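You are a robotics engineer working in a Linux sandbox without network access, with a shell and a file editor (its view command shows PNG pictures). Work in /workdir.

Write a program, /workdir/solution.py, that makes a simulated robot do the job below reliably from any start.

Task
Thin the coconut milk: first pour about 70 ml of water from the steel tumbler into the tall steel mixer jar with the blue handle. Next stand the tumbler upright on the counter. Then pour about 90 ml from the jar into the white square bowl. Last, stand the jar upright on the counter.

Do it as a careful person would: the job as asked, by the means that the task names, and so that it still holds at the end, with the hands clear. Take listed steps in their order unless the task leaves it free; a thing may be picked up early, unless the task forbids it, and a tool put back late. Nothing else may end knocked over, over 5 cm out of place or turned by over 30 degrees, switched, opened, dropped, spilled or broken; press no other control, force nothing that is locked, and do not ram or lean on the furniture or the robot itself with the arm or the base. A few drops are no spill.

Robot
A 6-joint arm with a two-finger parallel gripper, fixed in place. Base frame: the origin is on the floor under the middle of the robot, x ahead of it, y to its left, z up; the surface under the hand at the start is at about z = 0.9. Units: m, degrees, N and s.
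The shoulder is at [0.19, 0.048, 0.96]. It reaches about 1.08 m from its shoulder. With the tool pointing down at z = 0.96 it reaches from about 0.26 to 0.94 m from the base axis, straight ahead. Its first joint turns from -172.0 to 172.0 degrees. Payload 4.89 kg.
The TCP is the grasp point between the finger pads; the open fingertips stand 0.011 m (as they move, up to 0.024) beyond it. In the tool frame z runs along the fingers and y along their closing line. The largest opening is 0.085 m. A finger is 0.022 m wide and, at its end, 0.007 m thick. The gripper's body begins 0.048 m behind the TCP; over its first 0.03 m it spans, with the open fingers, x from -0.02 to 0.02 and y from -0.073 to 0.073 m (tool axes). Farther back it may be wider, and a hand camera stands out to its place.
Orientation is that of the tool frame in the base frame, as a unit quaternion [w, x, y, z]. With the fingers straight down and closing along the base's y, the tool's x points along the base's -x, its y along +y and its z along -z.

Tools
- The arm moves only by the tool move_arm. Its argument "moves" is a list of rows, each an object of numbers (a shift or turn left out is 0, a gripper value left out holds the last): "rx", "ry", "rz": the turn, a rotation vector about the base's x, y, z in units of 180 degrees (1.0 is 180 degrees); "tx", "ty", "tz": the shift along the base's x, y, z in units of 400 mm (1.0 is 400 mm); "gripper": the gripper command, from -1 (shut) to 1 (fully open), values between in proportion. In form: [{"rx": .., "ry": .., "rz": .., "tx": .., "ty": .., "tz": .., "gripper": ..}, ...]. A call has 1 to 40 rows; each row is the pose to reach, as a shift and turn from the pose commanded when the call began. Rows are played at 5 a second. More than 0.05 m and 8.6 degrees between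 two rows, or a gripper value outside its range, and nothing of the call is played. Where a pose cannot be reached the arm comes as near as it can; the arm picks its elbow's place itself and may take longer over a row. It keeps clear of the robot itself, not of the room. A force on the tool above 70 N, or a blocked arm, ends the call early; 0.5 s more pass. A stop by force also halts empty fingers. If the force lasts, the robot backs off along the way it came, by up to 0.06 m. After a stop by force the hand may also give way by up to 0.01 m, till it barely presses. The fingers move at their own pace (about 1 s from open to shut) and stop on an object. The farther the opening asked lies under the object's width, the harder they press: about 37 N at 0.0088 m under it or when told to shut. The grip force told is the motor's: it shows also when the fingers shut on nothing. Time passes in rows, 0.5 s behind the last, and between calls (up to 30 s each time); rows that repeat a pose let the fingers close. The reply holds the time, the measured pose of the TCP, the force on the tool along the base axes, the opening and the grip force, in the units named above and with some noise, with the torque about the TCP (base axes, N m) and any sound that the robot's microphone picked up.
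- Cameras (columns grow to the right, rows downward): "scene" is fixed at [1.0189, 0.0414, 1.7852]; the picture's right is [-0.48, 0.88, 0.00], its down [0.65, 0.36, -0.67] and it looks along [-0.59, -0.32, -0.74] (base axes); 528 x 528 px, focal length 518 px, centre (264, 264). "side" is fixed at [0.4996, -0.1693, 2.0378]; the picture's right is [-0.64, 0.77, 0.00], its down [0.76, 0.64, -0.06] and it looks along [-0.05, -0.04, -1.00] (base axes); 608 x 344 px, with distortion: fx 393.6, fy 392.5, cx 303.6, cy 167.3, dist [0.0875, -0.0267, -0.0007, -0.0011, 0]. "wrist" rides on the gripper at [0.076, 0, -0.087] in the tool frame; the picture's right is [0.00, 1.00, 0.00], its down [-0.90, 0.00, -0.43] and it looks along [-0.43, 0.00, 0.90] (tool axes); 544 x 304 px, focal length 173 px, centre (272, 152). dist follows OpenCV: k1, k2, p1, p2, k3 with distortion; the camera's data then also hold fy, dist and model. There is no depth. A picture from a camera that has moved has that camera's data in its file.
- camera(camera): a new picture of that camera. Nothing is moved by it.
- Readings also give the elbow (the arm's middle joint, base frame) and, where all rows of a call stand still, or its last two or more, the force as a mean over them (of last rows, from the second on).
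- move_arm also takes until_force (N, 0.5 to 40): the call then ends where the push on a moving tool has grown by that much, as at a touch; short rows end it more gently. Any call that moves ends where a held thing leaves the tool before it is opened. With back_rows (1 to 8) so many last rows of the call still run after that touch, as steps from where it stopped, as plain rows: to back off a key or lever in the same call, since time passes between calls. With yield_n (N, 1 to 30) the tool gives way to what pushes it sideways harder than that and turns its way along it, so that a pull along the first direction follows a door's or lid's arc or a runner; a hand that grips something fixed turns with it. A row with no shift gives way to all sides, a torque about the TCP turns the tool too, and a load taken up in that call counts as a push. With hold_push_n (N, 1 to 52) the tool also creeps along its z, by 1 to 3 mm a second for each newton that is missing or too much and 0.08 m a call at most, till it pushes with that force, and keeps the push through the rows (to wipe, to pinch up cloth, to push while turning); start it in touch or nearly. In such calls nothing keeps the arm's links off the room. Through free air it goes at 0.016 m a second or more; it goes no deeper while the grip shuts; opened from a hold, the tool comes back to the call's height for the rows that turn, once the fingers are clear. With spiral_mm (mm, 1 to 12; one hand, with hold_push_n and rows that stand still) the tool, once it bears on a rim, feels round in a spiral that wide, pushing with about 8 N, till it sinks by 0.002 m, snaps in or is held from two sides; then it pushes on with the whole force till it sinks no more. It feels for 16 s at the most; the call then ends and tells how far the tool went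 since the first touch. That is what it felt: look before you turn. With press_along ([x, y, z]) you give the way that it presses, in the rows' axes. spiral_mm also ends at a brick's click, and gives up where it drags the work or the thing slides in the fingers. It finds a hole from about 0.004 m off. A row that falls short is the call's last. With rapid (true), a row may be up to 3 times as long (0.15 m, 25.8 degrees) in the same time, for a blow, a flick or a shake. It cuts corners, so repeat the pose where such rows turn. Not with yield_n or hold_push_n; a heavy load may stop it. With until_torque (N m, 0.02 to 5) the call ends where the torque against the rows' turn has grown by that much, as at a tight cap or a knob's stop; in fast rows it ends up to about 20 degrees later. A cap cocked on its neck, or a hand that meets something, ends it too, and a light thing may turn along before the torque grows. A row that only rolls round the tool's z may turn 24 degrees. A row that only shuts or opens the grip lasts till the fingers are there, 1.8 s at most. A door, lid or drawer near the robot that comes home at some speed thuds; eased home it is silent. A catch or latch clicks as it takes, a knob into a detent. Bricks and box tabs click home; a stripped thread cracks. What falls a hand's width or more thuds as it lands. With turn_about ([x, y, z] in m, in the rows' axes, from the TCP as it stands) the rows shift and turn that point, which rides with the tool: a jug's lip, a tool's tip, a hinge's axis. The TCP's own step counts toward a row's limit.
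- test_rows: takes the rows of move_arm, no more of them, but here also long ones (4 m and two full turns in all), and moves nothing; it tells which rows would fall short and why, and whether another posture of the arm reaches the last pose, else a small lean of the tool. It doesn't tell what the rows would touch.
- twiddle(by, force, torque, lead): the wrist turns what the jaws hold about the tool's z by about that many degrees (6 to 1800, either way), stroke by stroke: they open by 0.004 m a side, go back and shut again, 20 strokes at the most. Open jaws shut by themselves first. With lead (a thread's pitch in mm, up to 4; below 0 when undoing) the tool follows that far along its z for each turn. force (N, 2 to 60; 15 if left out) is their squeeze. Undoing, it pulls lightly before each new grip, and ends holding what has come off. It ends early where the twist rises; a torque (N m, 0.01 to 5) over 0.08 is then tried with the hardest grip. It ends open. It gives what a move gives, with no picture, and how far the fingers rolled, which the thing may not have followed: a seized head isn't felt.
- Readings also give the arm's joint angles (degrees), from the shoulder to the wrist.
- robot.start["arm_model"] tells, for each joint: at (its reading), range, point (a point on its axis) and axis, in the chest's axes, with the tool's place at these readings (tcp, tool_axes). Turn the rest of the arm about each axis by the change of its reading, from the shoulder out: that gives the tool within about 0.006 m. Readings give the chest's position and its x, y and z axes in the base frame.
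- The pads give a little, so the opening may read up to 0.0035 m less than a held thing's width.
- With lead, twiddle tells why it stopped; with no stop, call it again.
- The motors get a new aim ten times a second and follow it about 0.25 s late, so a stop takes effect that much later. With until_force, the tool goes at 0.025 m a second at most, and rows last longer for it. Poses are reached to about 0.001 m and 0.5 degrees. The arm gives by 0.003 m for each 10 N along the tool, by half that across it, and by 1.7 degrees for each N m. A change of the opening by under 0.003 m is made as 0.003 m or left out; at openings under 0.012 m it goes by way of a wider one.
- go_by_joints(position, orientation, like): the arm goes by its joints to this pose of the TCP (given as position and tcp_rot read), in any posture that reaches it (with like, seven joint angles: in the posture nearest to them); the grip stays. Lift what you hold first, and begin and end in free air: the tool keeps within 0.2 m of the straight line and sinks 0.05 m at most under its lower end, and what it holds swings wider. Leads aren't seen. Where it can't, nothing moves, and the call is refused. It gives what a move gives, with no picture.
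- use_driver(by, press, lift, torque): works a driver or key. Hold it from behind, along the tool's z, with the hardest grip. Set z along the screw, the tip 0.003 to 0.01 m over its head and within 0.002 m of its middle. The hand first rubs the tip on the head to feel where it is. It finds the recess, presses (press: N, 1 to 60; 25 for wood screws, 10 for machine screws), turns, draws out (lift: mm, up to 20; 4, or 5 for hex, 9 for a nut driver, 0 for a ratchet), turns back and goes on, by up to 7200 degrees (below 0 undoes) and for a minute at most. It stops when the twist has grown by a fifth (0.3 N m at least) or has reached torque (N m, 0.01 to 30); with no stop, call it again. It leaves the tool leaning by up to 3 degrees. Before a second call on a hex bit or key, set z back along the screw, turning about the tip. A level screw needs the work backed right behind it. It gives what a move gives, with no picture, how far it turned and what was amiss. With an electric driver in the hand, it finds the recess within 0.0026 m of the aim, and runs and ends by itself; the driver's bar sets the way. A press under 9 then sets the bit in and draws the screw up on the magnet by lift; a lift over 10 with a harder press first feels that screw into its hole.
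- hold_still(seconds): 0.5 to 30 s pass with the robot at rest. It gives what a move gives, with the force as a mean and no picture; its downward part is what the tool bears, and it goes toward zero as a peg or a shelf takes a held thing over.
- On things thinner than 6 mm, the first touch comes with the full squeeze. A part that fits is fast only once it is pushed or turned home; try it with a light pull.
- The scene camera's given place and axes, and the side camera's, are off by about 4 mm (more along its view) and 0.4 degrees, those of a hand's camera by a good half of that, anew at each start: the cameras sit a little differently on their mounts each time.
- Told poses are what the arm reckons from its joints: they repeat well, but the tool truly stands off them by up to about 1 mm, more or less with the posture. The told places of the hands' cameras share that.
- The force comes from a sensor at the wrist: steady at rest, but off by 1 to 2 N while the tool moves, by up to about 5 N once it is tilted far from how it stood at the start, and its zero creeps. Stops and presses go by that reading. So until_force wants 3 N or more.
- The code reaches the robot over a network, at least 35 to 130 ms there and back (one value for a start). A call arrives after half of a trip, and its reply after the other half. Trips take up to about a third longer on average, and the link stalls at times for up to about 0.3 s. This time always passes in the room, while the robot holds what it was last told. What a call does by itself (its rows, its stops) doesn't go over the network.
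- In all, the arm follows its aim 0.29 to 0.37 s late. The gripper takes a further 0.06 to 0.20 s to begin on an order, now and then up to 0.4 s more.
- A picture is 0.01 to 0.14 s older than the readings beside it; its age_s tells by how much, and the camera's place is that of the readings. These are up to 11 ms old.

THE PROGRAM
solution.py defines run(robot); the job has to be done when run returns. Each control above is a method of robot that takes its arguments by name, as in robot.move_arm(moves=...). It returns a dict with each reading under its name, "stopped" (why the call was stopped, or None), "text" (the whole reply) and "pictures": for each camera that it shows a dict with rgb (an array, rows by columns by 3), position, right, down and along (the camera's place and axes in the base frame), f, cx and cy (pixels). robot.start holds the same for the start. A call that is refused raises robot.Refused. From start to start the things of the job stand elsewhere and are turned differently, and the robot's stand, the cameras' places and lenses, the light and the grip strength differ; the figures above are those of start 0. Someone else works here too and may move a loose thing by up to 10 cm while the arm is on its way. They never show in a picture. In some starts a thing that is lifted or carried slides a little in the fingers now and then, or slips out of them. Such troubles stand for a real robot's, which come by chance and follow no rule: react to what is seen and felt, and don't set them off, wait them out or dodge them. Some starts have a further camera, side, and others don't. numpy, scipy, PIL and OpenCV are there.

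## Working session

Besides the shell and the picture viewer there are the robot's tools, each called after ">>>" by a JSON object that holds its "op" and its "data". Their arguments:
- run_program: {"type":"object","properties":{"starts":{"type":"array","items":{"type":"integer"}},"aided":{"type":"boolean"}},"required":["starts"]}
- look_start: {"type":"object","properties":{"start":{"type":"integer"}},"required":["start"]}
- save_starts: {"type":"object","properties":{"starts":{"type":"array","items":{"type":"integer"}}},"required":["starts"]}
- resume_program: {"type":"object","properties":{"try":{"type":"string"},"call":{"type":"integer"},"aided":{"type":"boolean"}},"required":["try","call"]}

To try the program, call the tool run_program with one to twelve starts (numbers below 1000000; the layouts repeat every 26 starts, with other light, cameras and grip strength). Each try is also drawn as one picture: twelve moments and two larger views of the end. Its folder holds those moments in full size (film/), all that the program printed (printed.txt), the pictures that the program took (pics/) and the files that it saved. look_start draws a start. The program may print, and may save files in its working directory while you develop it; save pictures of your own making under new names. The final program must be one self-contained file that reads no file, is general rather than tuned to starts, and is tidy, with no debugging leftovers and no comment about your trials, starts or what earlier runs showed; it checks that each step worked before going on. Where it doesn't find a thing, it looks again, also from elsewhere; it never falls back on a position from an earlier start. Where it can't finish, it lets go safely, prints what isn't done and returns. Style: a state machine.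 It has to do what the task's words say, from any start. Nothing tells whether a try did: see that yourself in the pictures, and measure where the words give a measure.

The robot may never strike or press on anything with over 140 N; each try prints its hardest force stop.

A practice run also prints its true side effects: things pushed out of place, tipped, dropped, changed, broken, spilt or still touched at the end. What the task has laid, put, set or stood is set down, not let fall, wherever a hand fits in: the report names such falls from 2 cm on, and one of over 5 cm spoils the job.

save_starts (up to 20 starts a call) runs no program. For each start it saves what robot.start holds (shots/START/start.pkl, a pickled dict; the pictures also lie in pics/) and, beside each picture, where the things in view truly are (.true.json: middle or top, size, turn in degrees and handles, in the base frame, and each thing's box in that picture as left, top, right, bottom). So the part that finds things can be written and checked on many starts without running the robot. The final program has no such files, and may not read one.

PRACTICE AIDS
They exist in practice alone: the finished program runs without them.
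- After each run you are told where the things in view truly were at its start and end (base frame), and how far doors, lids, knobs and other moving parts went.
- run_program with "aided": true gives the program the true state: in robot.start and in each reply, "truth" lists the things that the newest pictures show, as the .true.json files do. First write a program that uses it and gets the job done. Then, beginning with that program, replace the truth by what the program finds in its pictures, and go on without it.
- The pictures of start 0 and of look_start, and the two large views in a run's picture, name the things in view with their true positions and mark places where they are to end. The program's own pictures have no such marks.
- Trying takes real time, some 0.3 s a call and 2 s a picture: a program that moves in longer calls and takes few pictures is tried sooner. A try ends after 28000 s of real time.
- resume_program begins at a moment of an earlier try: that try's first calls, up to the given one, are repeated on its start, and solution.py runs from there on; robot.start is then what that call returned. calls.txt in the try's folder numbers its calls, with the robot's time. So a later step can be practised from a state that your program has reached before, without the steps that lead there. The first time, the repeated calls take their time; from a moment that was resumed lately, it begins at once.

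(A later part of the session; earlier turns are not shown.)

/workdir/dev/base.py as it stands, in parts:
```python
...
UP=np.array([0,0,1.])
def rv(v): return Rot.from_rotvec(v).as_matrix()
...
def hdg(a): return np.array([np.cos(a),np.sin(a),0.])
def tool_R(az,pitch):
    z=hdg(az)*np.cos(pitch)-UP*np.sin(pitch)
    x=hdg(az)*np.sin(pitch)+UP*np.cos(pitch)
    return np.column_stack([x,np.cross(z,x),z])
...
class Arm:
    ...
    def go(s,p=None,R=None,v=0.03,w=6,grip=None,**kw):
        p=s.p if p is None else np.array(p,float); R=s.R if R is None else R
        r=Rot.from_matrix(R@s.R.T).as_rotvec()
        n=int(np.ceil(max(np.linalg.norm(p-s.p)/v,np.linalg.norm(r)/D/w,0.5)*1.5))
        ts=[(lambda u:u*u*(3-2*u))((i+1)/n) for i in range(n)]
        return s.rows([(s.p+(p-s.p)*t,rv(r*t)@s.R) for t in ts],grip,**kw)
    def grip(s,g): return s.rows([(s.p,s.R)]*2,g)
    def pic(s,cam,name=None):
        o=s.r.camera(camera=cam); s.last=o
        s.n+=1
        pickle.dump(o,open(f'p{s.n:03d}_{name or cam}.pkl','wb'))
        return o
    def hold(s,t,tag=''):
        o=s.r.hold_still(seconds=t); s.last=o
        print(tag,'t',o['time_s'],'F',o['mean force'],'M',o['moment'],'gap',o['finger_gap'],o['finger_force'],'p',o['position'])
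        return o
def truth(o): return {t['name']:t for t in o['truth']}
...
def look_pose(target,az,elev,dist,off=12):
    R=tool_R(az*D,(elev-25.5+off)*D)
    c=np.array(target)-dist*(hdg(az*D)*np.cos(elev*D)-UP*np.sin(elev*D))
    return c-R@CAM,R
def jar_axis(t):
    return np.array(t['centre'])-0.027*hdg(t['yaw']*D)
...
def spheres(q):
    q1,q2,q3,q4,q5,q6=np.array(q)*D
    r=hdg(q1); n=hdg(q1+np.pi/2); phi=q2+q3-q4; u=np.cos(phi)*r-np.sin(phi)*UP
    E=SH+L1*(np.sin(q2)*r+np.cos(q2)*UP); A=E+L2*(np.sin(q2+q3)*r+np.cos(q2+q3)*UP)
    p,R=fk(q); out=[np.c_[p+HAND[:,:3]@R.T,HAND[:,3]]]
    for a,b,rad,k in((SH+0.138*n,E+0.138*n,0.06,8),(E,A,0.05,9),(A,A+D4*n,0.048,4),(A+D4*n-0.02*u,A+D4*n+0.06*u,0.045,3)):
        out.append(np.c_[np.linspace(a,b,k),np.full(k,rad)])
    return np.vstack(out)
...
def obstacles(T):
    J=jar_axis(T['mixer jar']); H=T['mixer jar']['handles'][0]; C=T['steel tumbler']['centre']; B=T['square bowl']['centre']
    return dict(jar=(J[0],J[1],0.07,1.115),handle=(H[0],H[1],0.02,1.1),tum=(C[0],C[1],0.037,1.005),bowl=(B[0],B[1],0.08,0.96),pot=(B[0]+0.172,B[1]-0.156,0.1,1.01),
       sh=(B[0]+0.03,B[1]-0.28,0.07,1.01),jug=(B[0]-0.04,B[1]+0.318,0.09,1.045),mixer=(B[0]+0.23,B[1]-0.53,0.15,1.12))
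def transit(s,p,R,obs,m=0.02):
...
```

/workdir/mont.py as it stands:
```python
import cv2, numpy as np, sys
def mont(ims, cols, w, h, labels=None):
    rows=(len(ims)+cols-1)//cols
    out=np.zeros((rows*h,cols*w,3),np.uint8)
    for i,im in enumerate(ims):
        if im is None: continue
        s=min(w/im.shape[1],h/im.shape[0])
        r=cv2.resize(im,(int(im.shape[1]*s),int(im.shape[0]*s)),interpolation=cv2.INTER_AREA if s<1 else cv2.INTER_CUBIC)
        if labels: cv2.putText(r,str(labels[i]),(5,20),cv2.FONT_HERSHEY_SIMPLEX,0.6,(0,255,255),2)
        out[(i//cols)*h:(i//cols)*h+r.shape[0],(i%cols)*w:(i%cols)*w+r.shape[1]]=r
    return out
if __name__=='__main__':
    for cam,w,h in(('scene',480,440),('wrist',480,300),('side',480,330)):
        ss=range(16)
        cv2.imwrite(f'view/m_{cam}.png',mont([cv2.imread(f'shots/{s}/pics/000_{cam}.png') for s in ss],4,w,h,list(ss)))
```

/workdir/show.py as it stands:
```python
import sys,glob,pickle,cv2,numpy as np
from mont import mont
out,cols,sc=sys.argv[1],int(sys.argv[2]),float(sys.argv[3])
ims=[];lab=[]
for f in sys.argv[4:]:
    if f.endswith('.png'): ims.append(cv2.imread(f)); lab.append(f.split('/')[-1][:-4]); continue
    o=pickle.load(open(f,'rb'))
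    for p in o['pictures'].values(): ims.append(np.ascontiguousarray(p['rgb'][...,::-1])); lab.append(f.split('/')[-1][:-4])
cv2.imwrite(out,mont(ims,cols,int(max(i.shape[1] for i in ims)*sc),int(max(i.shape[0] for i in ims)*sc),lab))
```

View /workdir/view/a.png

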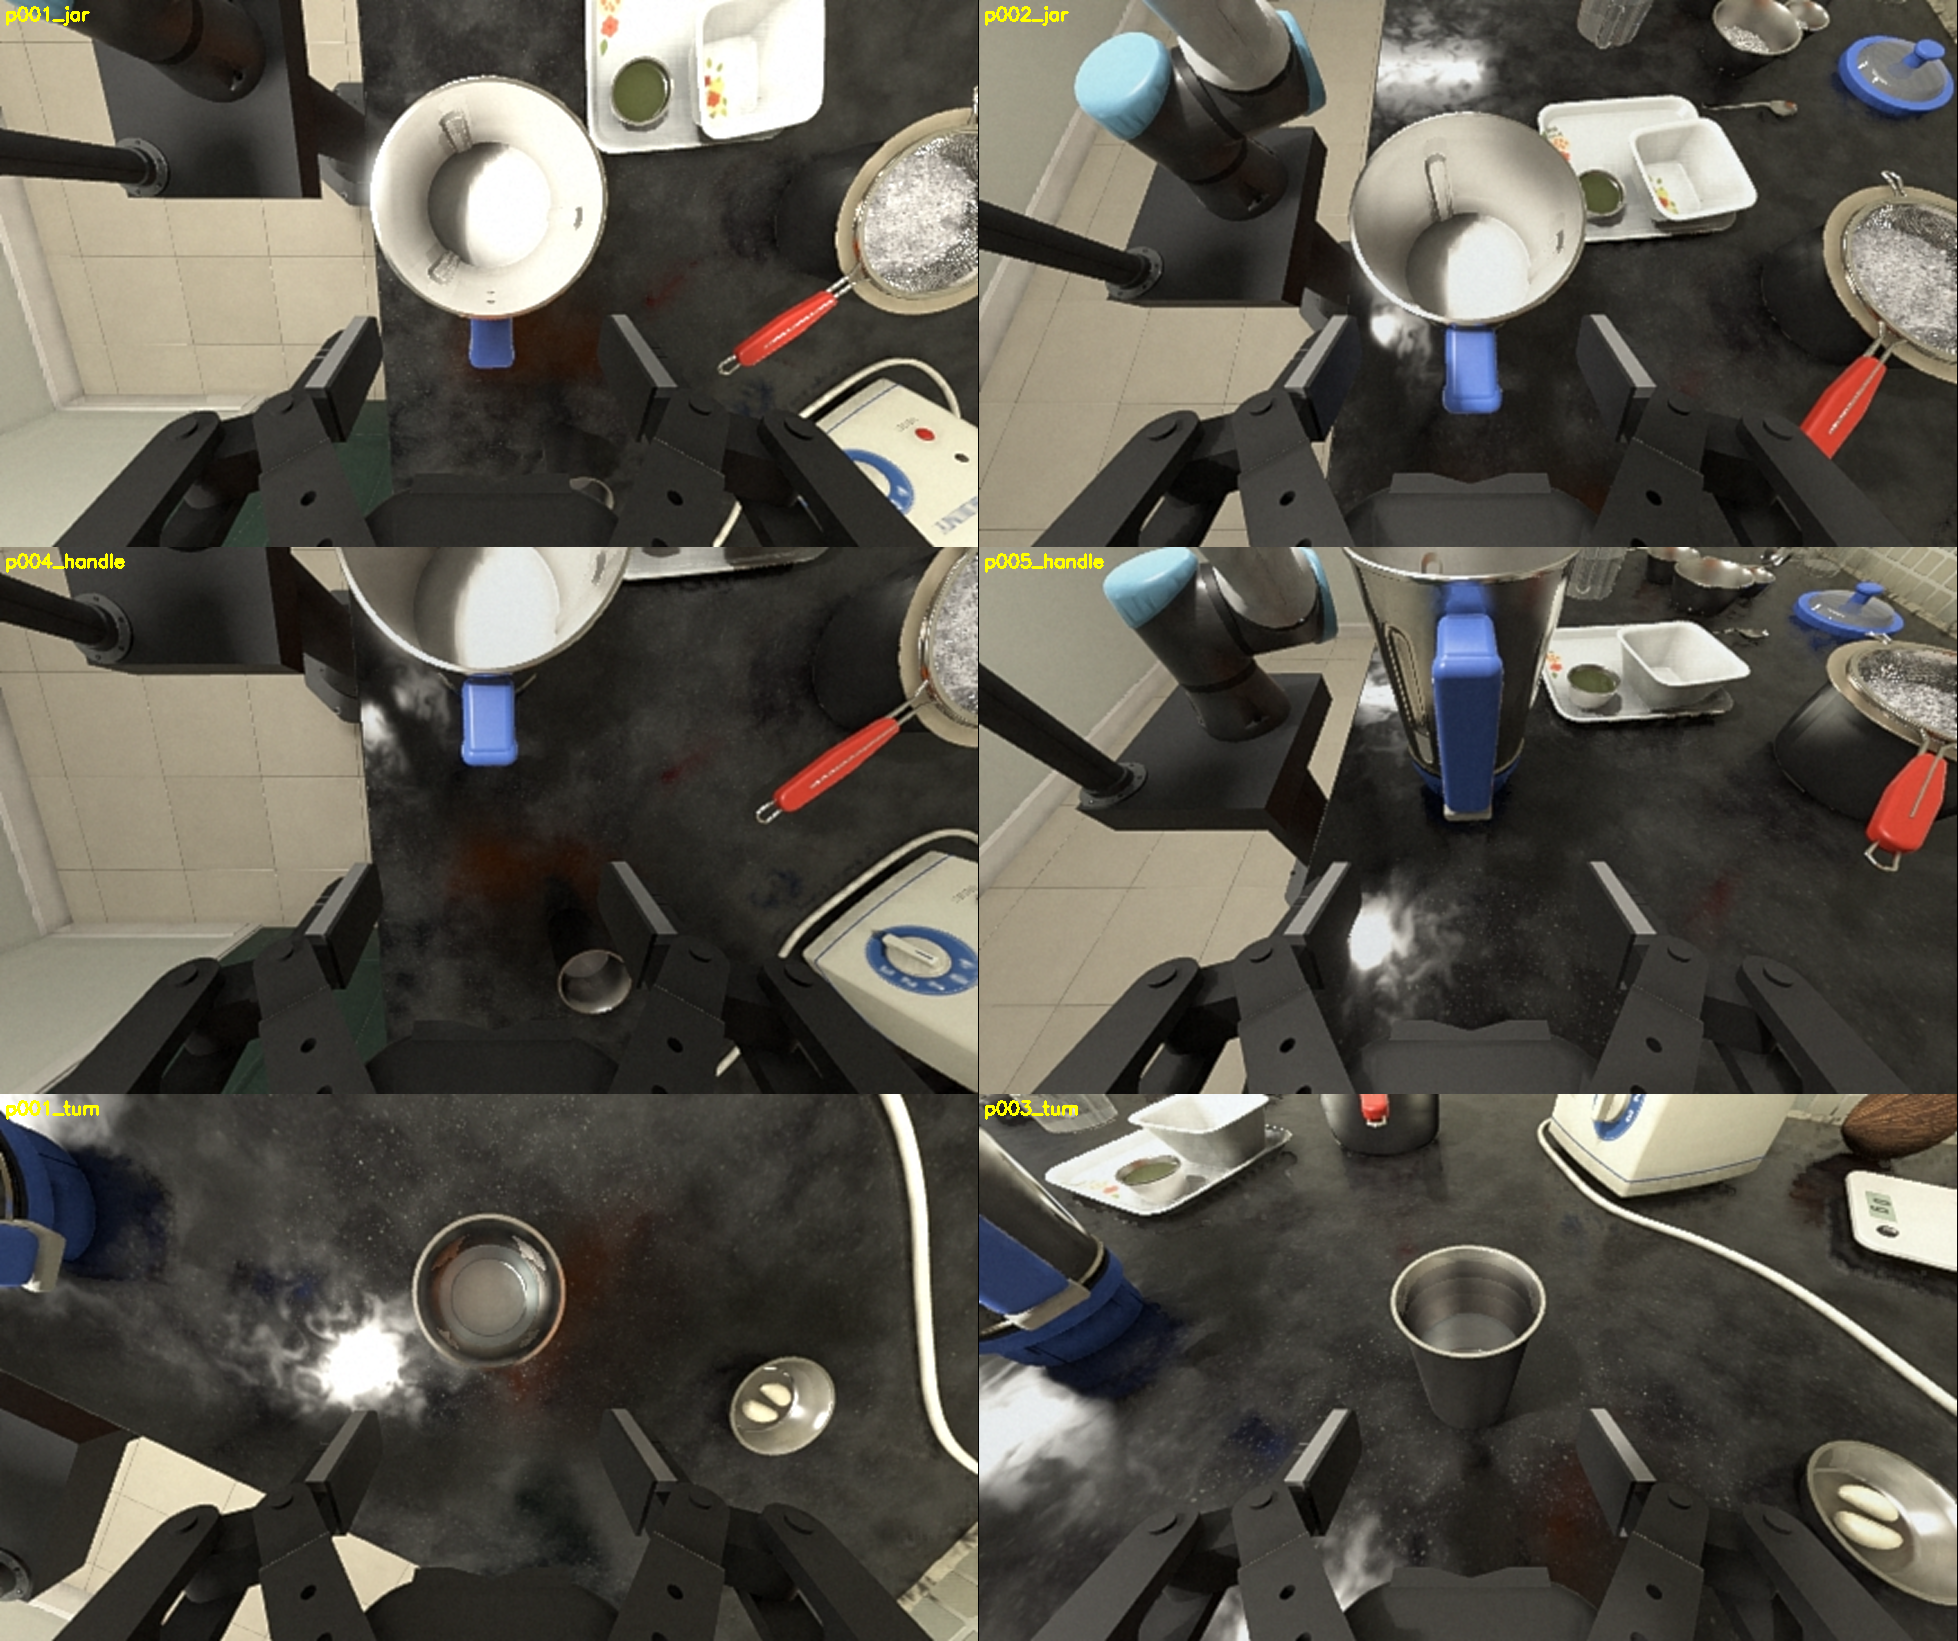

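```bash
cd /workdir; sed -i 's/for a,b,rad,k in((SH+0.138\*n,E+0.138\*n,0.06,8),/for a,b,rad,k in((SH+0.138*n,E+0.138*n,0.06,8),(E-0.02*n,E+0.18*n,0.075,5),/' dev/base.py; cat > dev/e5.py <<'E'
def run(robot):
    a=Arm(robot); T=truth(robot.start)
    def upd(tag,cam='scene'):
        o=a.pic(cam,tag); T.update(truth(o)); j=T['mixer jar']; print('   ',tag,j['centre'],j['yaw'],'tilt',j['tilt'],j['foot_top_z'],j['handles'],o['tcp_rot'])
    def test(name,p,R,op,lift=0.04,push=False):
        O=obstacles(T); obs=list(O.values())
        print('==',name)
        if not a.transit(p-0.1*R[:,2],R,obs,0.005): return
        a.grip(op); a.go(p,v=0.015); a.hold(0.5,'open')
        a.grip(-1); a.hold(0.5,'shut')
        if push:
            for d in (0.005,0.01,0.015,0.02,0.025):
                o=a.go(p-[0,0,d],v=0.003); print(o['contact_force'],o['position']); a.hold(0.5,'push')
            a.grip(op)
        else:
            a.go(p+[0,0,lift],v=0.008); o=a.hold(0.5,'lifted'); upd('held','wrist')
            a.hold(4,'later'); upd('held')
            a.go(p,v=0.008); a.grip(op)
        a.go(p-0.1*R[:,2]); upd('after')
    def geo():
        J=jar_axis(T['mixer jar']); J[2]=0; y=T['mixer jar']['yaw']*D; return J,y
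    J,y=geo(); test('push',J+0.114*hdg(y)+1.085*UP,tool_R(y+np.pi,90*D),0.3,push=True)
    J,y=geo(); test('toparm',J+0.087*hdg(y)+1.087*UP,tool_R(y+np.pi,90*D),0.3)
    for z in (1.098,1.075):
        J,y=geo(); b=y-35*D; test(f'rim {z}',J+0.066*hdg(b)+z*UP,tool_R(b-90*D,90*D),0.0)
    J,y=geo(); test('span',J+0.095*hdg(y)+1.08*UP,tool_R(y-90*D,90*D),1.0)
    J,y=geo(); test('side bar',J+0.114*hdg(y)+1.035*UP,tool_R(y+90*D+0*D,25*D)@rv([0,0,np.pi]),0.2)
E
cat dev/base.py dev/e5.py > solution.py
```

```text
(no output)
```

>>> {"op": "run_program", "data": {"starts": [11], "aided": true}}

```text
start 11: the program crashed; ended at 32 s after 19 calls; force stops 0; side effects: none; picture: runs/007_start11/film.png
truly, at the start (base frame, m): steel tumbler middle [0.577, -0.578, 0.953], turned 34.0 degrees; mixer jar middle [0.466, -0.255, 1.008], turned -89.0 degrees; black granite counter top [0.8, -0.3, 0.9], turned -90.0 degrees; square bowl middle [0.741, -0.083, 0.932], turned -79.0 degrees
truly, at the end (base frame, m): steel tumbler middle [0.577, -0.578, 0.953], turned 34.0 degrees; mixer jar middle [0.465, -0.254, 1.008], turned -89.0 degrees; black granite counter top [0.8, -0.3, 0.9], turned -90.0 degrees; square bowl middle [0.741, -0.083, 0.932], turned -79.0 degrees; chilli paste bowl middle [0.635, -0.103, 0.918], turned -90.0 degrees
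== push
open t 11.7 F [0.5, 0.1, 0.64] M [-0.02, 0.08, 0.01] gap 0.0553 0.0 p [0.4675, -0.3424, 1.0851]
shut t 14.6 F [-0.28, -1.24, 1.22] M [0.11, -0.07, 0.13] gap 0.034 23.4 p [0.4674, -0.3426, 1.0851]
[-2.5, -2.1, 11.2] [0.4676, -0.3426, 1.085]
push t 17.1 F [-2.32, -2.07, 11.37] M [0.14, 0.06, 0.16] gap 0.034 23.5 p [0.4676, -0.3426, 1.085]
[0.0, -4.5, 21.7] [0.4676, -0.3435, 1.0845]
push t 19.6 F [-0.23, -4.58, 21.44] M [0.04, 0.14, 0.05] gap 0.034 23.9 p [0.4675, -0.3435, 1.0845]
[-0.5, -7.0, 26.5] [0.4682, -0.3454, 1.0826]
push t 22.1 F [-0.53, -6.96, 26.14] M [-0.21, 0.05, 0.05] gap 0.034 23.6 p [0.4682, -0.3454, 1.0825]
[-0.4, -8.9, 27.6] [0.468, -0.3454, 1.0784]
push t 24.6 F [-0.18, -8.6, 27.35] M [-0.13, 0.01, 0.01] gap 0.034 23.8 p [0.468, -0.3454, 1.0784]
[0.3, -8.5, 27.0] [0.4681, -0.3458, 1.0731]
push t 27.0 F [0.32, -9.07, 27.4] M [-0.26, 0.04, 0.02] gap 0.034 24.3 p [0.4679, -0.3456, 1.073]
Traceback (most recent call last):
  File "solution.py", line 146, in run
    J,y=geo(); test('push',J+0.114*hdg(y)+1.085*UP,tool_R(y+np.pi,90*D),0.3,push=True)
               ~~~~^^^^^^^^^^^^^^^^^^^^^^^^^^^^^^^^^^^^^^^^^^^^^^^^^^^^^^^^^^^^^^^^^^^
  File "solution.py", line 143, in test
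    a.go(p-0.1*R[:,2]); upd('after')
                        ~~~^^^^^^^^^
  File "solution.py", line 128, in upd
    o=a.pic(cam,tag); T.update(truth(o)); j=T['mixer jar']; print('   ',tag,j['centre'],j['yaw'],'tilt',j['tilt'],j['foot_top_z'],j['handles'],o['tcp_rot'])
                                                                                                                                               ~^^^^^^^^^^^
KeyError: 'tcp_rot'
```

```bash
cd /workdir; d=$(ls -d runs/* | tail -1); cat $d/printed.txt;  python3 show.py view/b.png 4 0.8 $d/*held.pkl
```

```text
== push
open t 11.7 F [0.5, 0.1, 0.64] M [-0.02, 0.08, 0.01] gap 0.0553 0.0 p [0.4675, -0.3424, 1.0851]
shut t 14.6 F [-0.28, -1.24, 1.22] M [0.11, -0.07, 0.13] gap 0.034 23.4 p [0.4674, -0.3426, 1.0851]
[-2.5, -2.1, 11.2] [0.4676, -0.3426, 1.085]
push t 17.1 F [-2.32, -2.07, 11.37] M [0.14, 0.06, 0.16] gap 0.034 23.5 p [0.4676, -0.3426, 1.085]
[0.0, -4.5, 21.7] [0.4676, -0.3435, 1.0845]
push t 19.6 F [-0.23, -4.58, 21.44] M [0.04, 0.14, 0.05] gap 0.034 23.9 p [0.4675, -0.3435, 1.0845]
[-0.5, -7.0, 26.5] [0.4682, -0.3454, 1.0826]
push t 22.1 F [-0.53, -6.96, 26.14] M [-0.21, 0.05, 0.05] gap 0.034 23.6 p [0.4682, -0.3454, 1.0825]
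[-0.4, -8.9, 27.6] [0.468, -0.3454, 1.0784]
push t 24.6 F [-0.18, -8.6, 27.35] M [-0.13, 0.01, 0.01] gap 0.034 23.8 p [0.468, -0.3454, 1.0784]
[0.3, -8.5, 27.0] [0.4681, -0.3458, 1.0731]
push t 27.0 F [0.32, -9.07, 27.4] M [-0.26, 0.04, 0.02] gap 0.034 24.3 p [0.4679, -0.3456, 1.073]
Traceback (most recent call last):
  File "solution.py", line 146, in run
    J,y=geo(); test('push',J+0.114*hdg(y)+1.085*UP,tool_R(y+np.pi,90*D),0.3,push=True)
               ~~~~^^^^^^^^^^^^^^^^^^^^^^^^^^^^^^^^^^^^^^^^^^^^^^^^^^^^^^^^^^^^^^^^^^^
  File "solution.py", line 143, in test
    a.go(p-0.1*R[:,2]); upd('after')
                        ~~~^^^^^^^^^
  File "solution.py", line 128, in upd
    o=a.pic(cam,tag); T.update(truth(o)); j=T['mixer jar']; print('   ',tag,j['centre'],j['yaw'],'tilt',j['tilt'],j['foot_top_z'],j['handles'],o['tcp_rot'])
                                                                                                                                               ~^^^^^^^^^^^
KeyError: 'tcp_rot'Traceback (most recent call last):
  File "/workdir/show.py", line 7, in <module>
    o=pickle.load(open(f,'rb'))
                  ~~~~^^^^^^^^
FileNotFoundError: [Errno 2] No such file or directory: 'runs/007_start11/*held.pkl'
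```

View /workdir/view/b.png

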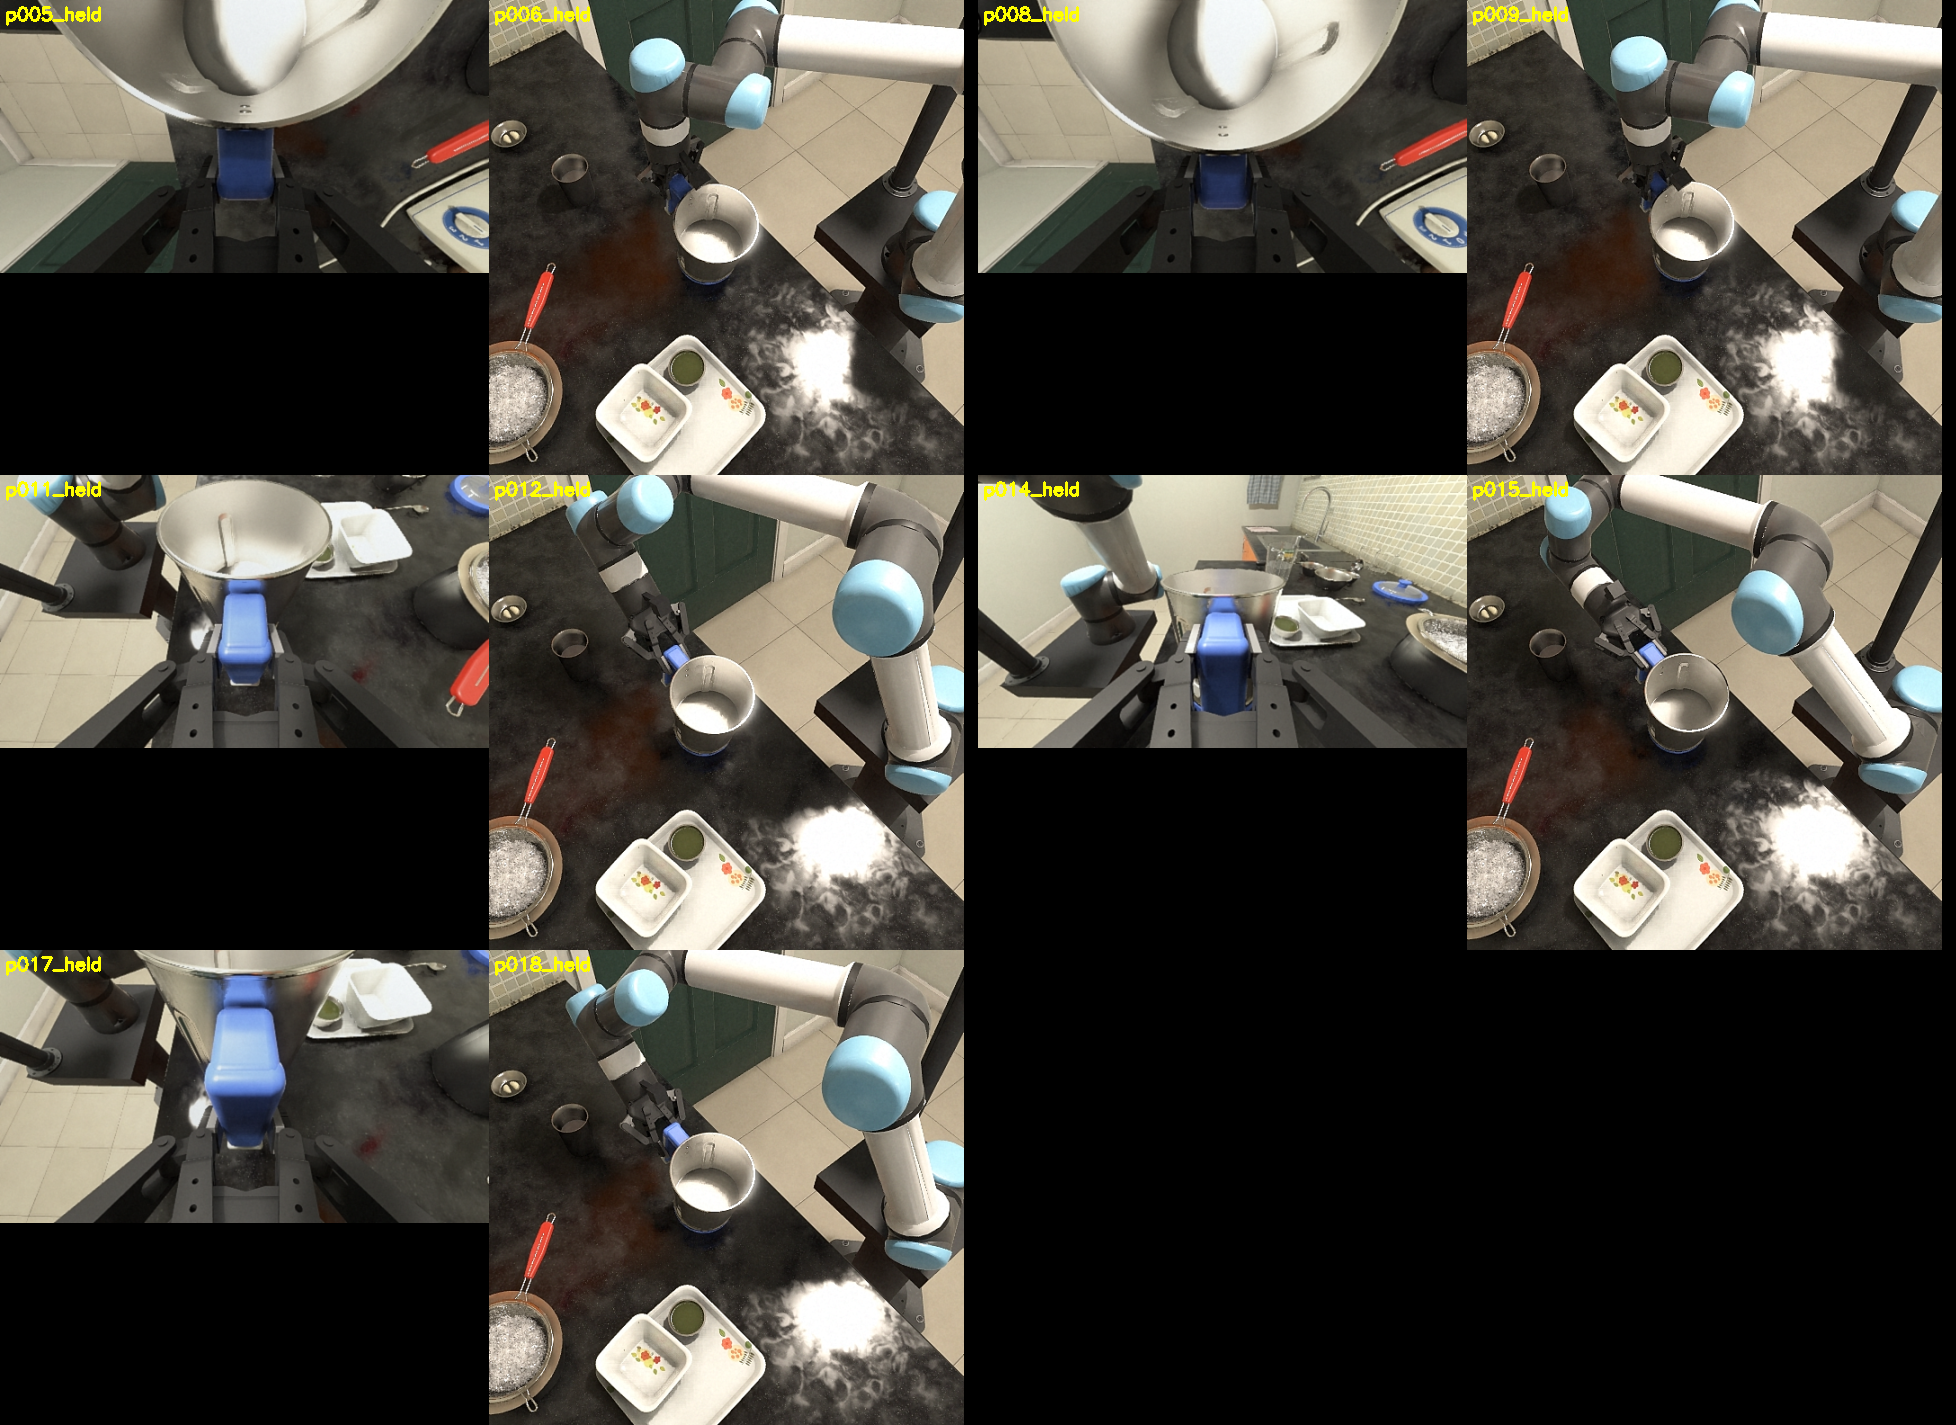

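```bash
cd /workdir; sed -i "s/,o\['tcp_rot'\])/,a.last['tcp_rot'])/; /test('push'/d" dev/e5.py; sed -i "s/o=s.r.camera(camera=cam); s.last=o/o=s.r.camera(camera=cam); o['reading']=s.last/" dev/base.py; cat dev/base.py dev/e5.py > solution.py; python3 -c "
import pickle
o=pickle.load(open('runs/007_start11/p001_after.pkl','rb')); print(o.keys(), o['text'], {k:v for k,v in o['pictures']['scene'].items() if k!='rgb'})"
```

```text
dict_keys(['stopped', 'text', 'taken', 'truth', 'pictures']) taken {'position': array([0.7489, 0.1535, 1.8882]), 'right': array([-0.7738,  0.6334,  0.    ]), 'down': array([ 0.5506,  0.6726, -0.4944]), 'along': array([-0.3132, -0.3826, -0.8692]), 'f': 579.3, 'cx': 264.0, 'cy': 264.0, 'age_s': 0.039}
```

>>> {"op": "run_program", "data": {"starts": [11], "aided": true}}

```text
start 11: the program ran to its end; ended at 143 s after 76 calls; force stops 0; side effects: none; picture: runs/008_start11/film.png
truly, at the start (base frame, m): steel tumbler middle [0.577, -0.578, 0.953], turned 34.0 degrees; mixer jar middle [0.466, -0.255, 1.008], turned -89.0 degrees; black granite counter top [0.8, -0.3, 0.9], turned -90.0 degrees; square bowl middle [0.741, -0.083, 0.932], turned -79.0 degrees
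truly, at the end (base frame, m): steel tumbler middle [0.577, -0.578, 0.953], turned 34.0 degrees; mixer jar middle [0.46, -0.33, 1.008], turned -89.0 degrees; black granite counter top [0.8, -0.3, 0.9], turned -90.0 degrees; square bowl middle [0.741, -0.083, 0.932], turned -79.0 degrees
7, -0.3409, 1.1384]
    held [0.454, -0.32, 1.044] -92.0 tilt 5 [0.925, 1.163] [[0.452, -0.405, 1.082]] [-0.001, 0.35, 0.937, 0.0]
    after [0.451, -0.323, 1.008] -92.0 tilt 0 [0.9, 1.115] [[0.447, -0.41, 1.039]] [-0.001, 0.35, 0.937, 0.0]
== rim 1.075
open t 65.6 F [0.06, -0.13, 0.3] M [0.04, -0.02, 0.01] gap 0.0428 0.1 p [0.4123, -0.349, 1.0751]
shut t 68.9 F [3.56, -1.99, 1.24] M [0.54, -0.26, -0.33] gap 0.0048 21.0 p [0.4131, -0.3488, 1.0752]
lifted t 72.4 F [0.03, -0.06, -11.92] M [-0.42, 0.41, -0.02] gap 0.0027 19.6 p [0.4128, -0.3487, 1.1155]
    held [0.447, -0.326, 1.044] -88.0 tilt 6 [0.924, 1.163] [[0.451, -0.41, 1.083]] [0.0, 0.318, 0.948, -0.003]
later t 77.1 F [0.1, -0.06, -11.86] M [-0.4, 0.4, -0.01] gap 0.0027 19.4 p [0.4128, -0.3487, 1.1155]
    held [0.447, -0.326, 1.044] -88.0 tilt 6 [0.924, 1.163] [[0.451, -0.41, 1.083]] [0.0, 0.318, 0.948, -0.003]
    after [0.445, -0.328, 1.008] -89.0 tilt 0 [0.9, 1.115] [[0.447, -0.415, 1.039]] [0.0, 0.319, 0.948, -0.001]
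== span
open t 93.5 F [0.22, -0.16, 0.88] M [0.0, 0.07, 0.01] gap 0.0848 0.0 p [0.4464, -0.396, 1.0802]
shut t 97.1 F [-0.22, 2.39, 0.81] M [0.01, 0.06, 0.05] gap 0.0588 24.1 p [0.4464, -0.3954, 1.0804]
lifted t 100.6 F [0.17, 0.05, -11.68] M [-0.97, 0.01, 0.0] gap 0.0588 24.0 p [0.4468, -0.3965, 1.1202]
    held [0.446, -0.331, 1.046] -89.0 tilt 1 [0.936, 1.155] [[0.448, -0.418, 1.079]] [0.0, -0.011, 1.0, -0.003]
later t 105.3 F [0.17, 0.02, -11.64] M [-0.93, 0.0, -0.01] gap 0.0588 23.7 p [0.4468, -0.3965, 1.1203]
    held [0.446, -0.331, 1.046] -89.0 tilt 1 [0.936, 1.155] [[0.448, -0.418, 1.079]] [0.0, -0.011, 1.0, -0.003]
    after [0.445, -0.33, 1.008] -89.0 tilt 0 [0.9, 1.115] [[0.447, -0.417, 1.039]] [-0.001, -0.006, 1.0, 0.002]
== side bar
open t 123.8 F [-1.61, -3.55, 0.26] M [0.24, 0.05, 0.12] gap 0.0508 0.1 p [0.4465, -0.4174, 1.0353]
shut t 126.9 F [-1.56, 1.72, -0.63] M [0.08, 0.07, 0.25] gap 0.0189 23.6 p [0.447, -0.4163, 1.0352]
lifted t 130.4 F [1.43, 0.21, -12.94] M [-0.96, 0.16, -0.13] gap 0.0236 23.9 p [0.4468, -0.417, 1.0751]
    held [0.456, -0.337, 1.027] -84.0 tilt 13 [0.898, 1.156] [[0.465, -0.414, 1.077]] [0.537, -0.01, 0.844, 0.002]
later t 135.1 F [1.43, 0.24, -12.94] M [-0.94, 0.14, -0.09] gap 0.0236 24.3 p [0.4468, -0.417, 1.0751]
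    held [0.456, -0.337, 1.027] -84.0 tilt 13 [0.898, 1.156] [[0.465, -0.414, 1.077]] [0.537, -0.01, 0.844, 0.002]
    after [0.46, -0.33, 1.008] -89.0 tilt 0 [0.9, 1.115] [[0.462, -0.417, 1.039]] [0.537, -0.005, 0.843, 0.004]
```

```bash
cd /workdir; d=$(ls -d runs/* | tail -1); cat $d/printed.txt;  python3 show.py view/b.png 4 0.8 $d/*held.pkl
```

```text
== toparm
open t 11.5 F [0.14, -0.07, 0.39] M [0.0, 0.03, -0.01] gap 0.0553 0.0 p [0.4671, -0.3149, 1.0872]
shut t 14.4 F [-0.22, -0.49, 1.07] M [-0.08, -0.11, 0.01] gap 0.0296 23.4 p [0.4671, -0.315, 1.0872]
lifted t 17.9 F [0.05, -0.41, -11.92] M [-0.39, 0.01, -0.01] gap 0.0296 23.5 p [0.4676, -0.315, 1.1236]
    held [0.467, -0.285, 1.029] -89.0 tilt 21 [0.894, 1.164] [[0.468, -0.356, 1.09]] [0.004, 0.7, 0.714, -0.004]
later t 22.6 F [0.05, -0.39, -11.94] M [-0.41, 0.0, -0.01] gap 0.0296 23.8 p [0.4676, -0.315, 1.1236]
    held [0.467, -0.286, 1.029] -89.0 tilt 21 [0.894, 1.164] [[0.468, -0.356, 1.09]] [0.004, 0.7, 0.714, -0.004]
    after [0.458, -0.317, 1.008] -96.0 tilt 0 [0.9, 1.115] [[0.45, -0.404, 1.039]] [0.0, 0.701, 0.713, 0.001]
== rim 1.098
open t 39.7 F [-0.22, -0.29, 0.62] M [0.03, -0.04, 0.02] gap 0.042 0.1 p [0.4178, -0.3399, 1.098]
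shut t 42.8 F [2.52, -2.64, 2.19] M [0.39, -0.48, -0.3] gap 0.0048 22.1 p [0.4188, -0.3409, 1.0988]
lifted t 46.6 F [0.41, 0.25, -11.93] M [-0.43, 0.48, -0.02] gap 0.0027 19.7 p [0.4177, -0.3409, 1.1384]
    held [0.454, -0.32, 1.044] -92.0 tilt 6 [0.925, 1.163] [[0.452, -0.405, 1.082]] [0.0, 0.35, 0.937, 0.0]
later t 51.4 F [0.34, 0.21, -11.96] M [-0.43, 0.49, -0.02] gap 0.0027 20.1 p [0.4177, -0.3409, 1.1384]
    held [0.454, -0.32, 1.044] -92.0 tilt 5 [0.925, 1.163] [[0.452, -0.405, 1.082]] [-0.001, 0.35, 0.937, 0.0]
    after [0.451, -0.323, 1.008] -92.0 tilt 0 [0.9, 1.115] [[0.447, -0.41, 1.039]] [-0.001, 0.35, 0.937, 0.0]
== rim 1.075
open t 65.6 F [0.06, -0.13, 0.3] M [0.04, -0.02, 0.01] gap 0.0428 0.1 p [0.4123, -0.349, 1.0751]
shut t 68.9 F [3.56, -1.99, 1.24] M [0.54, -0.26, -0.33] gap 0.0048 21.0 p [0.4131, -0.3488, 1.0752]
lifted t 72.4 F [0.03, -0.06, -11.92] M [-0.42, 0.41, -0.02] gap 0.0027 19.6 p [0.4128, -0.3487, 1.1155]
    held [0.447, -0.326, 1.044] -88.0 tilt 6 [0.924, 1.163] [[0.451, -0.41, 1.083]] [0.0, 0.318, 0.948, -0.003]
later t 77.1 F [0.1, -0.06, -11.86] M [-0.4, 0.4, -0.01] gap 0.0027 19.4 p [0.4128, -0.3487, 1.1155]
    held [0.447, -0.326, 1.044] -88.0 tilt 6 [0.924, 1.163] [[0.451, -0.41, 1.083]] [0.0, 0.318, 0.948, -0.003]
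    after [0.445, -0.328, 1.008] -89.0 tilt 0 [0.9, 1.115] [[0.447, -0.415, 1.039]] [0.0, 0.319, 0.948, -0.001]
== span
open t 93.5 F [0.22, -0.16, 0.88] M [0.0, 0.07, 0.01] gap 0.0848 0.0 p [0.4464, -0.396, 1.0802]
shut t 97.1 F [-0.22, 2.39, 0.81] M [0.01, 0.06, 0.05] gap 0.0588 24.1 p [0.4464, -0.3954, 1.0804]
lifted t 100.6 F [0.17, 0.05, -11.68] M [-0.97, 0.01, 0.0] gap 0.0588 24.0 p [0.4468, -0.3965, 1.1202]
    held [0.446, -0.331, 1.046] -89.0 tilt 1 [0.936, 1.155] [[0.448, -0.418, 1.079]] [0.0, -0.011, 1.0, -0.003]
later t 105.3 F [0.17, 0.02, -11.64] M [-0.93, 0.0, -0.01] gap 0.0588 23.7 p [0.4468, -0.3965, 1.1203]
    held [0.446, -0.331, 1.046] -89.0 tilt 1 [0.936, 1.155] [[0.448, -0.418, 1.079]] [0.0, -0.011, 1.0, -0.003]
    after [0.445, -0.33, 1.008] -89.0 tilt 0 [0.9, 1.115] [[0.447, -0.417, 1.039]] [-0.001, -0.006, 1.0, 0.002]
== side bar
open t 123.8 F [-1.61, -3.55, 0.26] M [0.24, 0.05, 0.12] gap 0.0508 0.1 p [0.4465, -0.4174, 1.0353]
shut t 126.9 F [-1.56, 1.72, -0.63] M [0.08, 0.07, 0.25] gap 0.0189 23.6 p [0.447, -0.4163, 1.0352]
lifted t 130.4 F [1.43, 0.21, -12.94] M [-0.96, 0.16, -0.13] gap 0.0236 23.9 p [0.4468, -0.417, 1.0751]
    held [0.456, -0.337, 1.027] -84.0 tilt 13 [0.898, 1.156] [[0.465, -0.414, 1.077]] [0.537, -0.01, 0.844, 0.002]
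later t 135.1 F [1.43, 0.24, -12.94] M [-0.94, 0.14, -0.09] gap 0.0236 24.3 p [0.4468, -0.417, 1.0751]
    held [0.456, -0.337, 1.027] -84.0 tilt 13 [0.898, 1.156] [[0.465, -0.414, 1.077]] [0.537, -0.01, 0.844, 0.002]
    after [0.46, -0.33, 1.008] -89.0 tilt 0 [0.9, 1.115] [[0.462, -0.417, 1.039]] [0.537, -0.005, 0.843, 0.004]
```

View /workdir/view/b.png

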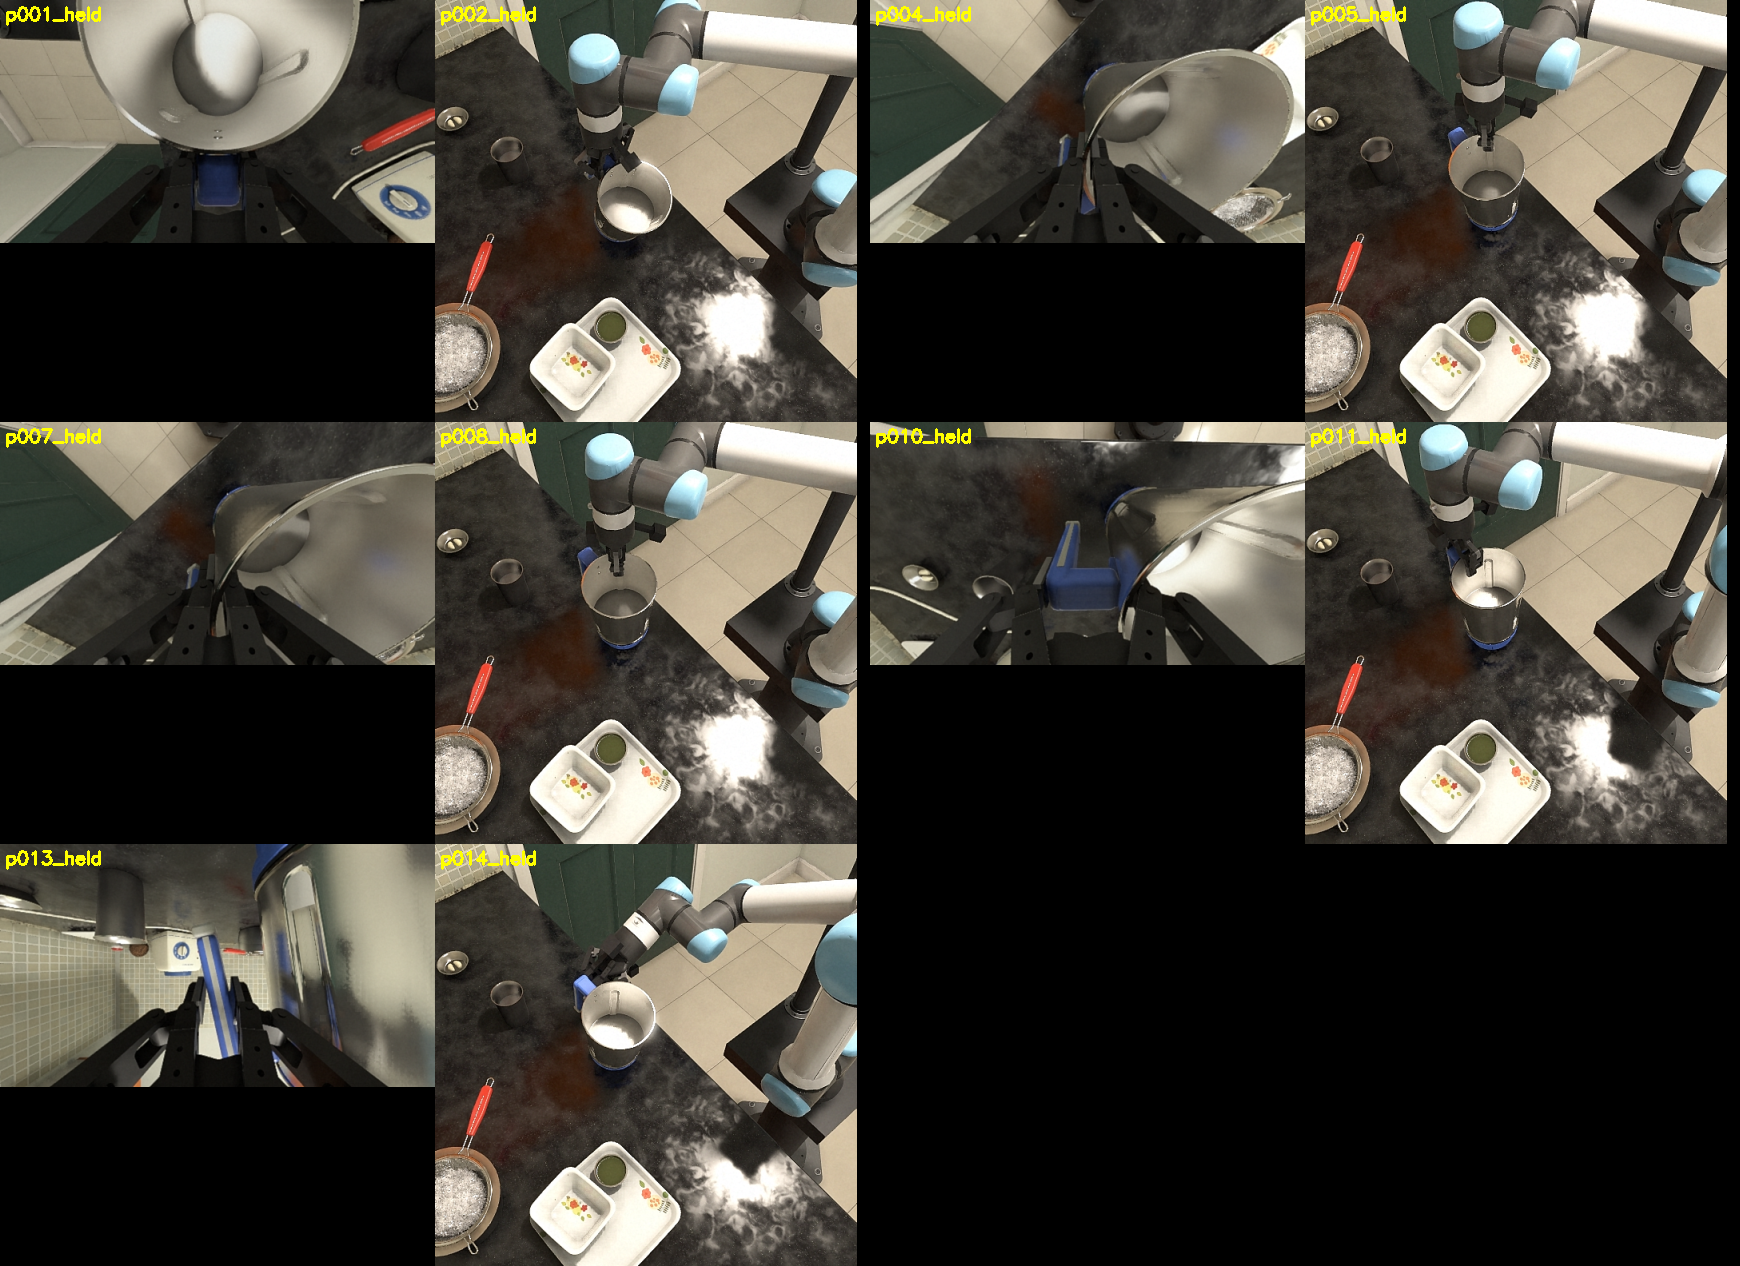

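```bash
cd /workdir; cat >> dev/base.py <<'E'
def tiltR(psi,th): return rv(UP*psi)@rv([0,th,0])
class Held:
    """vessel frame: origin rim centre, x toward lip"""
    def __init__(s,p,R,c,Rv,rad): s.c=R.T@(c-p); s.Rv=R.T@Rv; s.rad=rad
    def pose(s,lip,psi,th):
        V=tiltR(psi,th); R=V@s.Rv.T; c=np.array(lip)-V[:,0]*s.rad
        return c-R@s.c,R
E
cat > dev/e6.py <<'E'
def run(robot):
    a=Arm(robot); T=truth(robot.start); O=obstacles(T); obs=list(O.values())
    J=jar_axis(T['mixer jar']); J[2]=1.115; C=np.array(T['steel tumbler']['centre']); C[2]=1.005
    a.transit(*look_pose(J,60,90,0.15),obs); a.pic('wrist','jar0')
    az=10*D; R=tool_R(az,50*D); p=C-0.02*UP-0.003*R[:,2]
    a.transit(p-0.09*R[:,2],R,obs,0.005); a.pic('wrist','pre')
    a.go(p,v=0.015); a.hold(0.5,'open'); a.pic('wrist','at'); a.grip(-1); a.hold(0.5,'shut'); a.pic('wrist','shut')
    h=Held(p,R,C,tiltR(az,0),0.037)
    a.go(p+0.25*UP,v=0.02); a.hold(0.5,'up'); print(truth(a.pic('wrist','up')).get('steel tumbler'))
    psi=50*D
    def at(th): return h.pose(J-0.02*hdg(psi)+UP*np.interp(th,[0,45,70],[0.14,0.06,0.035]),psi,th*D)
    a.go(*at(0),v=0.02,w=4); a.pic('wrist','t0')
    for th in (20,40,50,55,60,64,68,72,76):
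        o=a.go(*at(th),w=3); print(th,o['time_s'],o['contact_force'],o['tcp_rot'],o.get('sound'))
        o=a.pic('wrist',f't{th}a'); print(truth(o).get('steel tumbler'))
        if th in(64,72): a.pic('scene',f's{th}')
        for i in range(1 if th<50 else 6): o=a.hold(0.5,f'th{th}')
        if th>=50: a.pic('wrist',f't{th}b')
    print(o['text'])
    a.go(*at(45),w=3); a.go(*at(0),w=3); a.pic('wrist','back')
    a.go(p+0.25*UP,R,v=0.02,w=4); a.go(p,v=0.02); a.grip(1); a.pic('wrist','down'); a.go(p-0.09*R[:,2]); a.go(a.p+0.12*UP)
    a.transit(*look_pose(J,60,90,0.15),obs); a.pic('wrist','jar1')
E
cat dev/base.py dev/e6.py > solution.py
```

```text
(no output)
```

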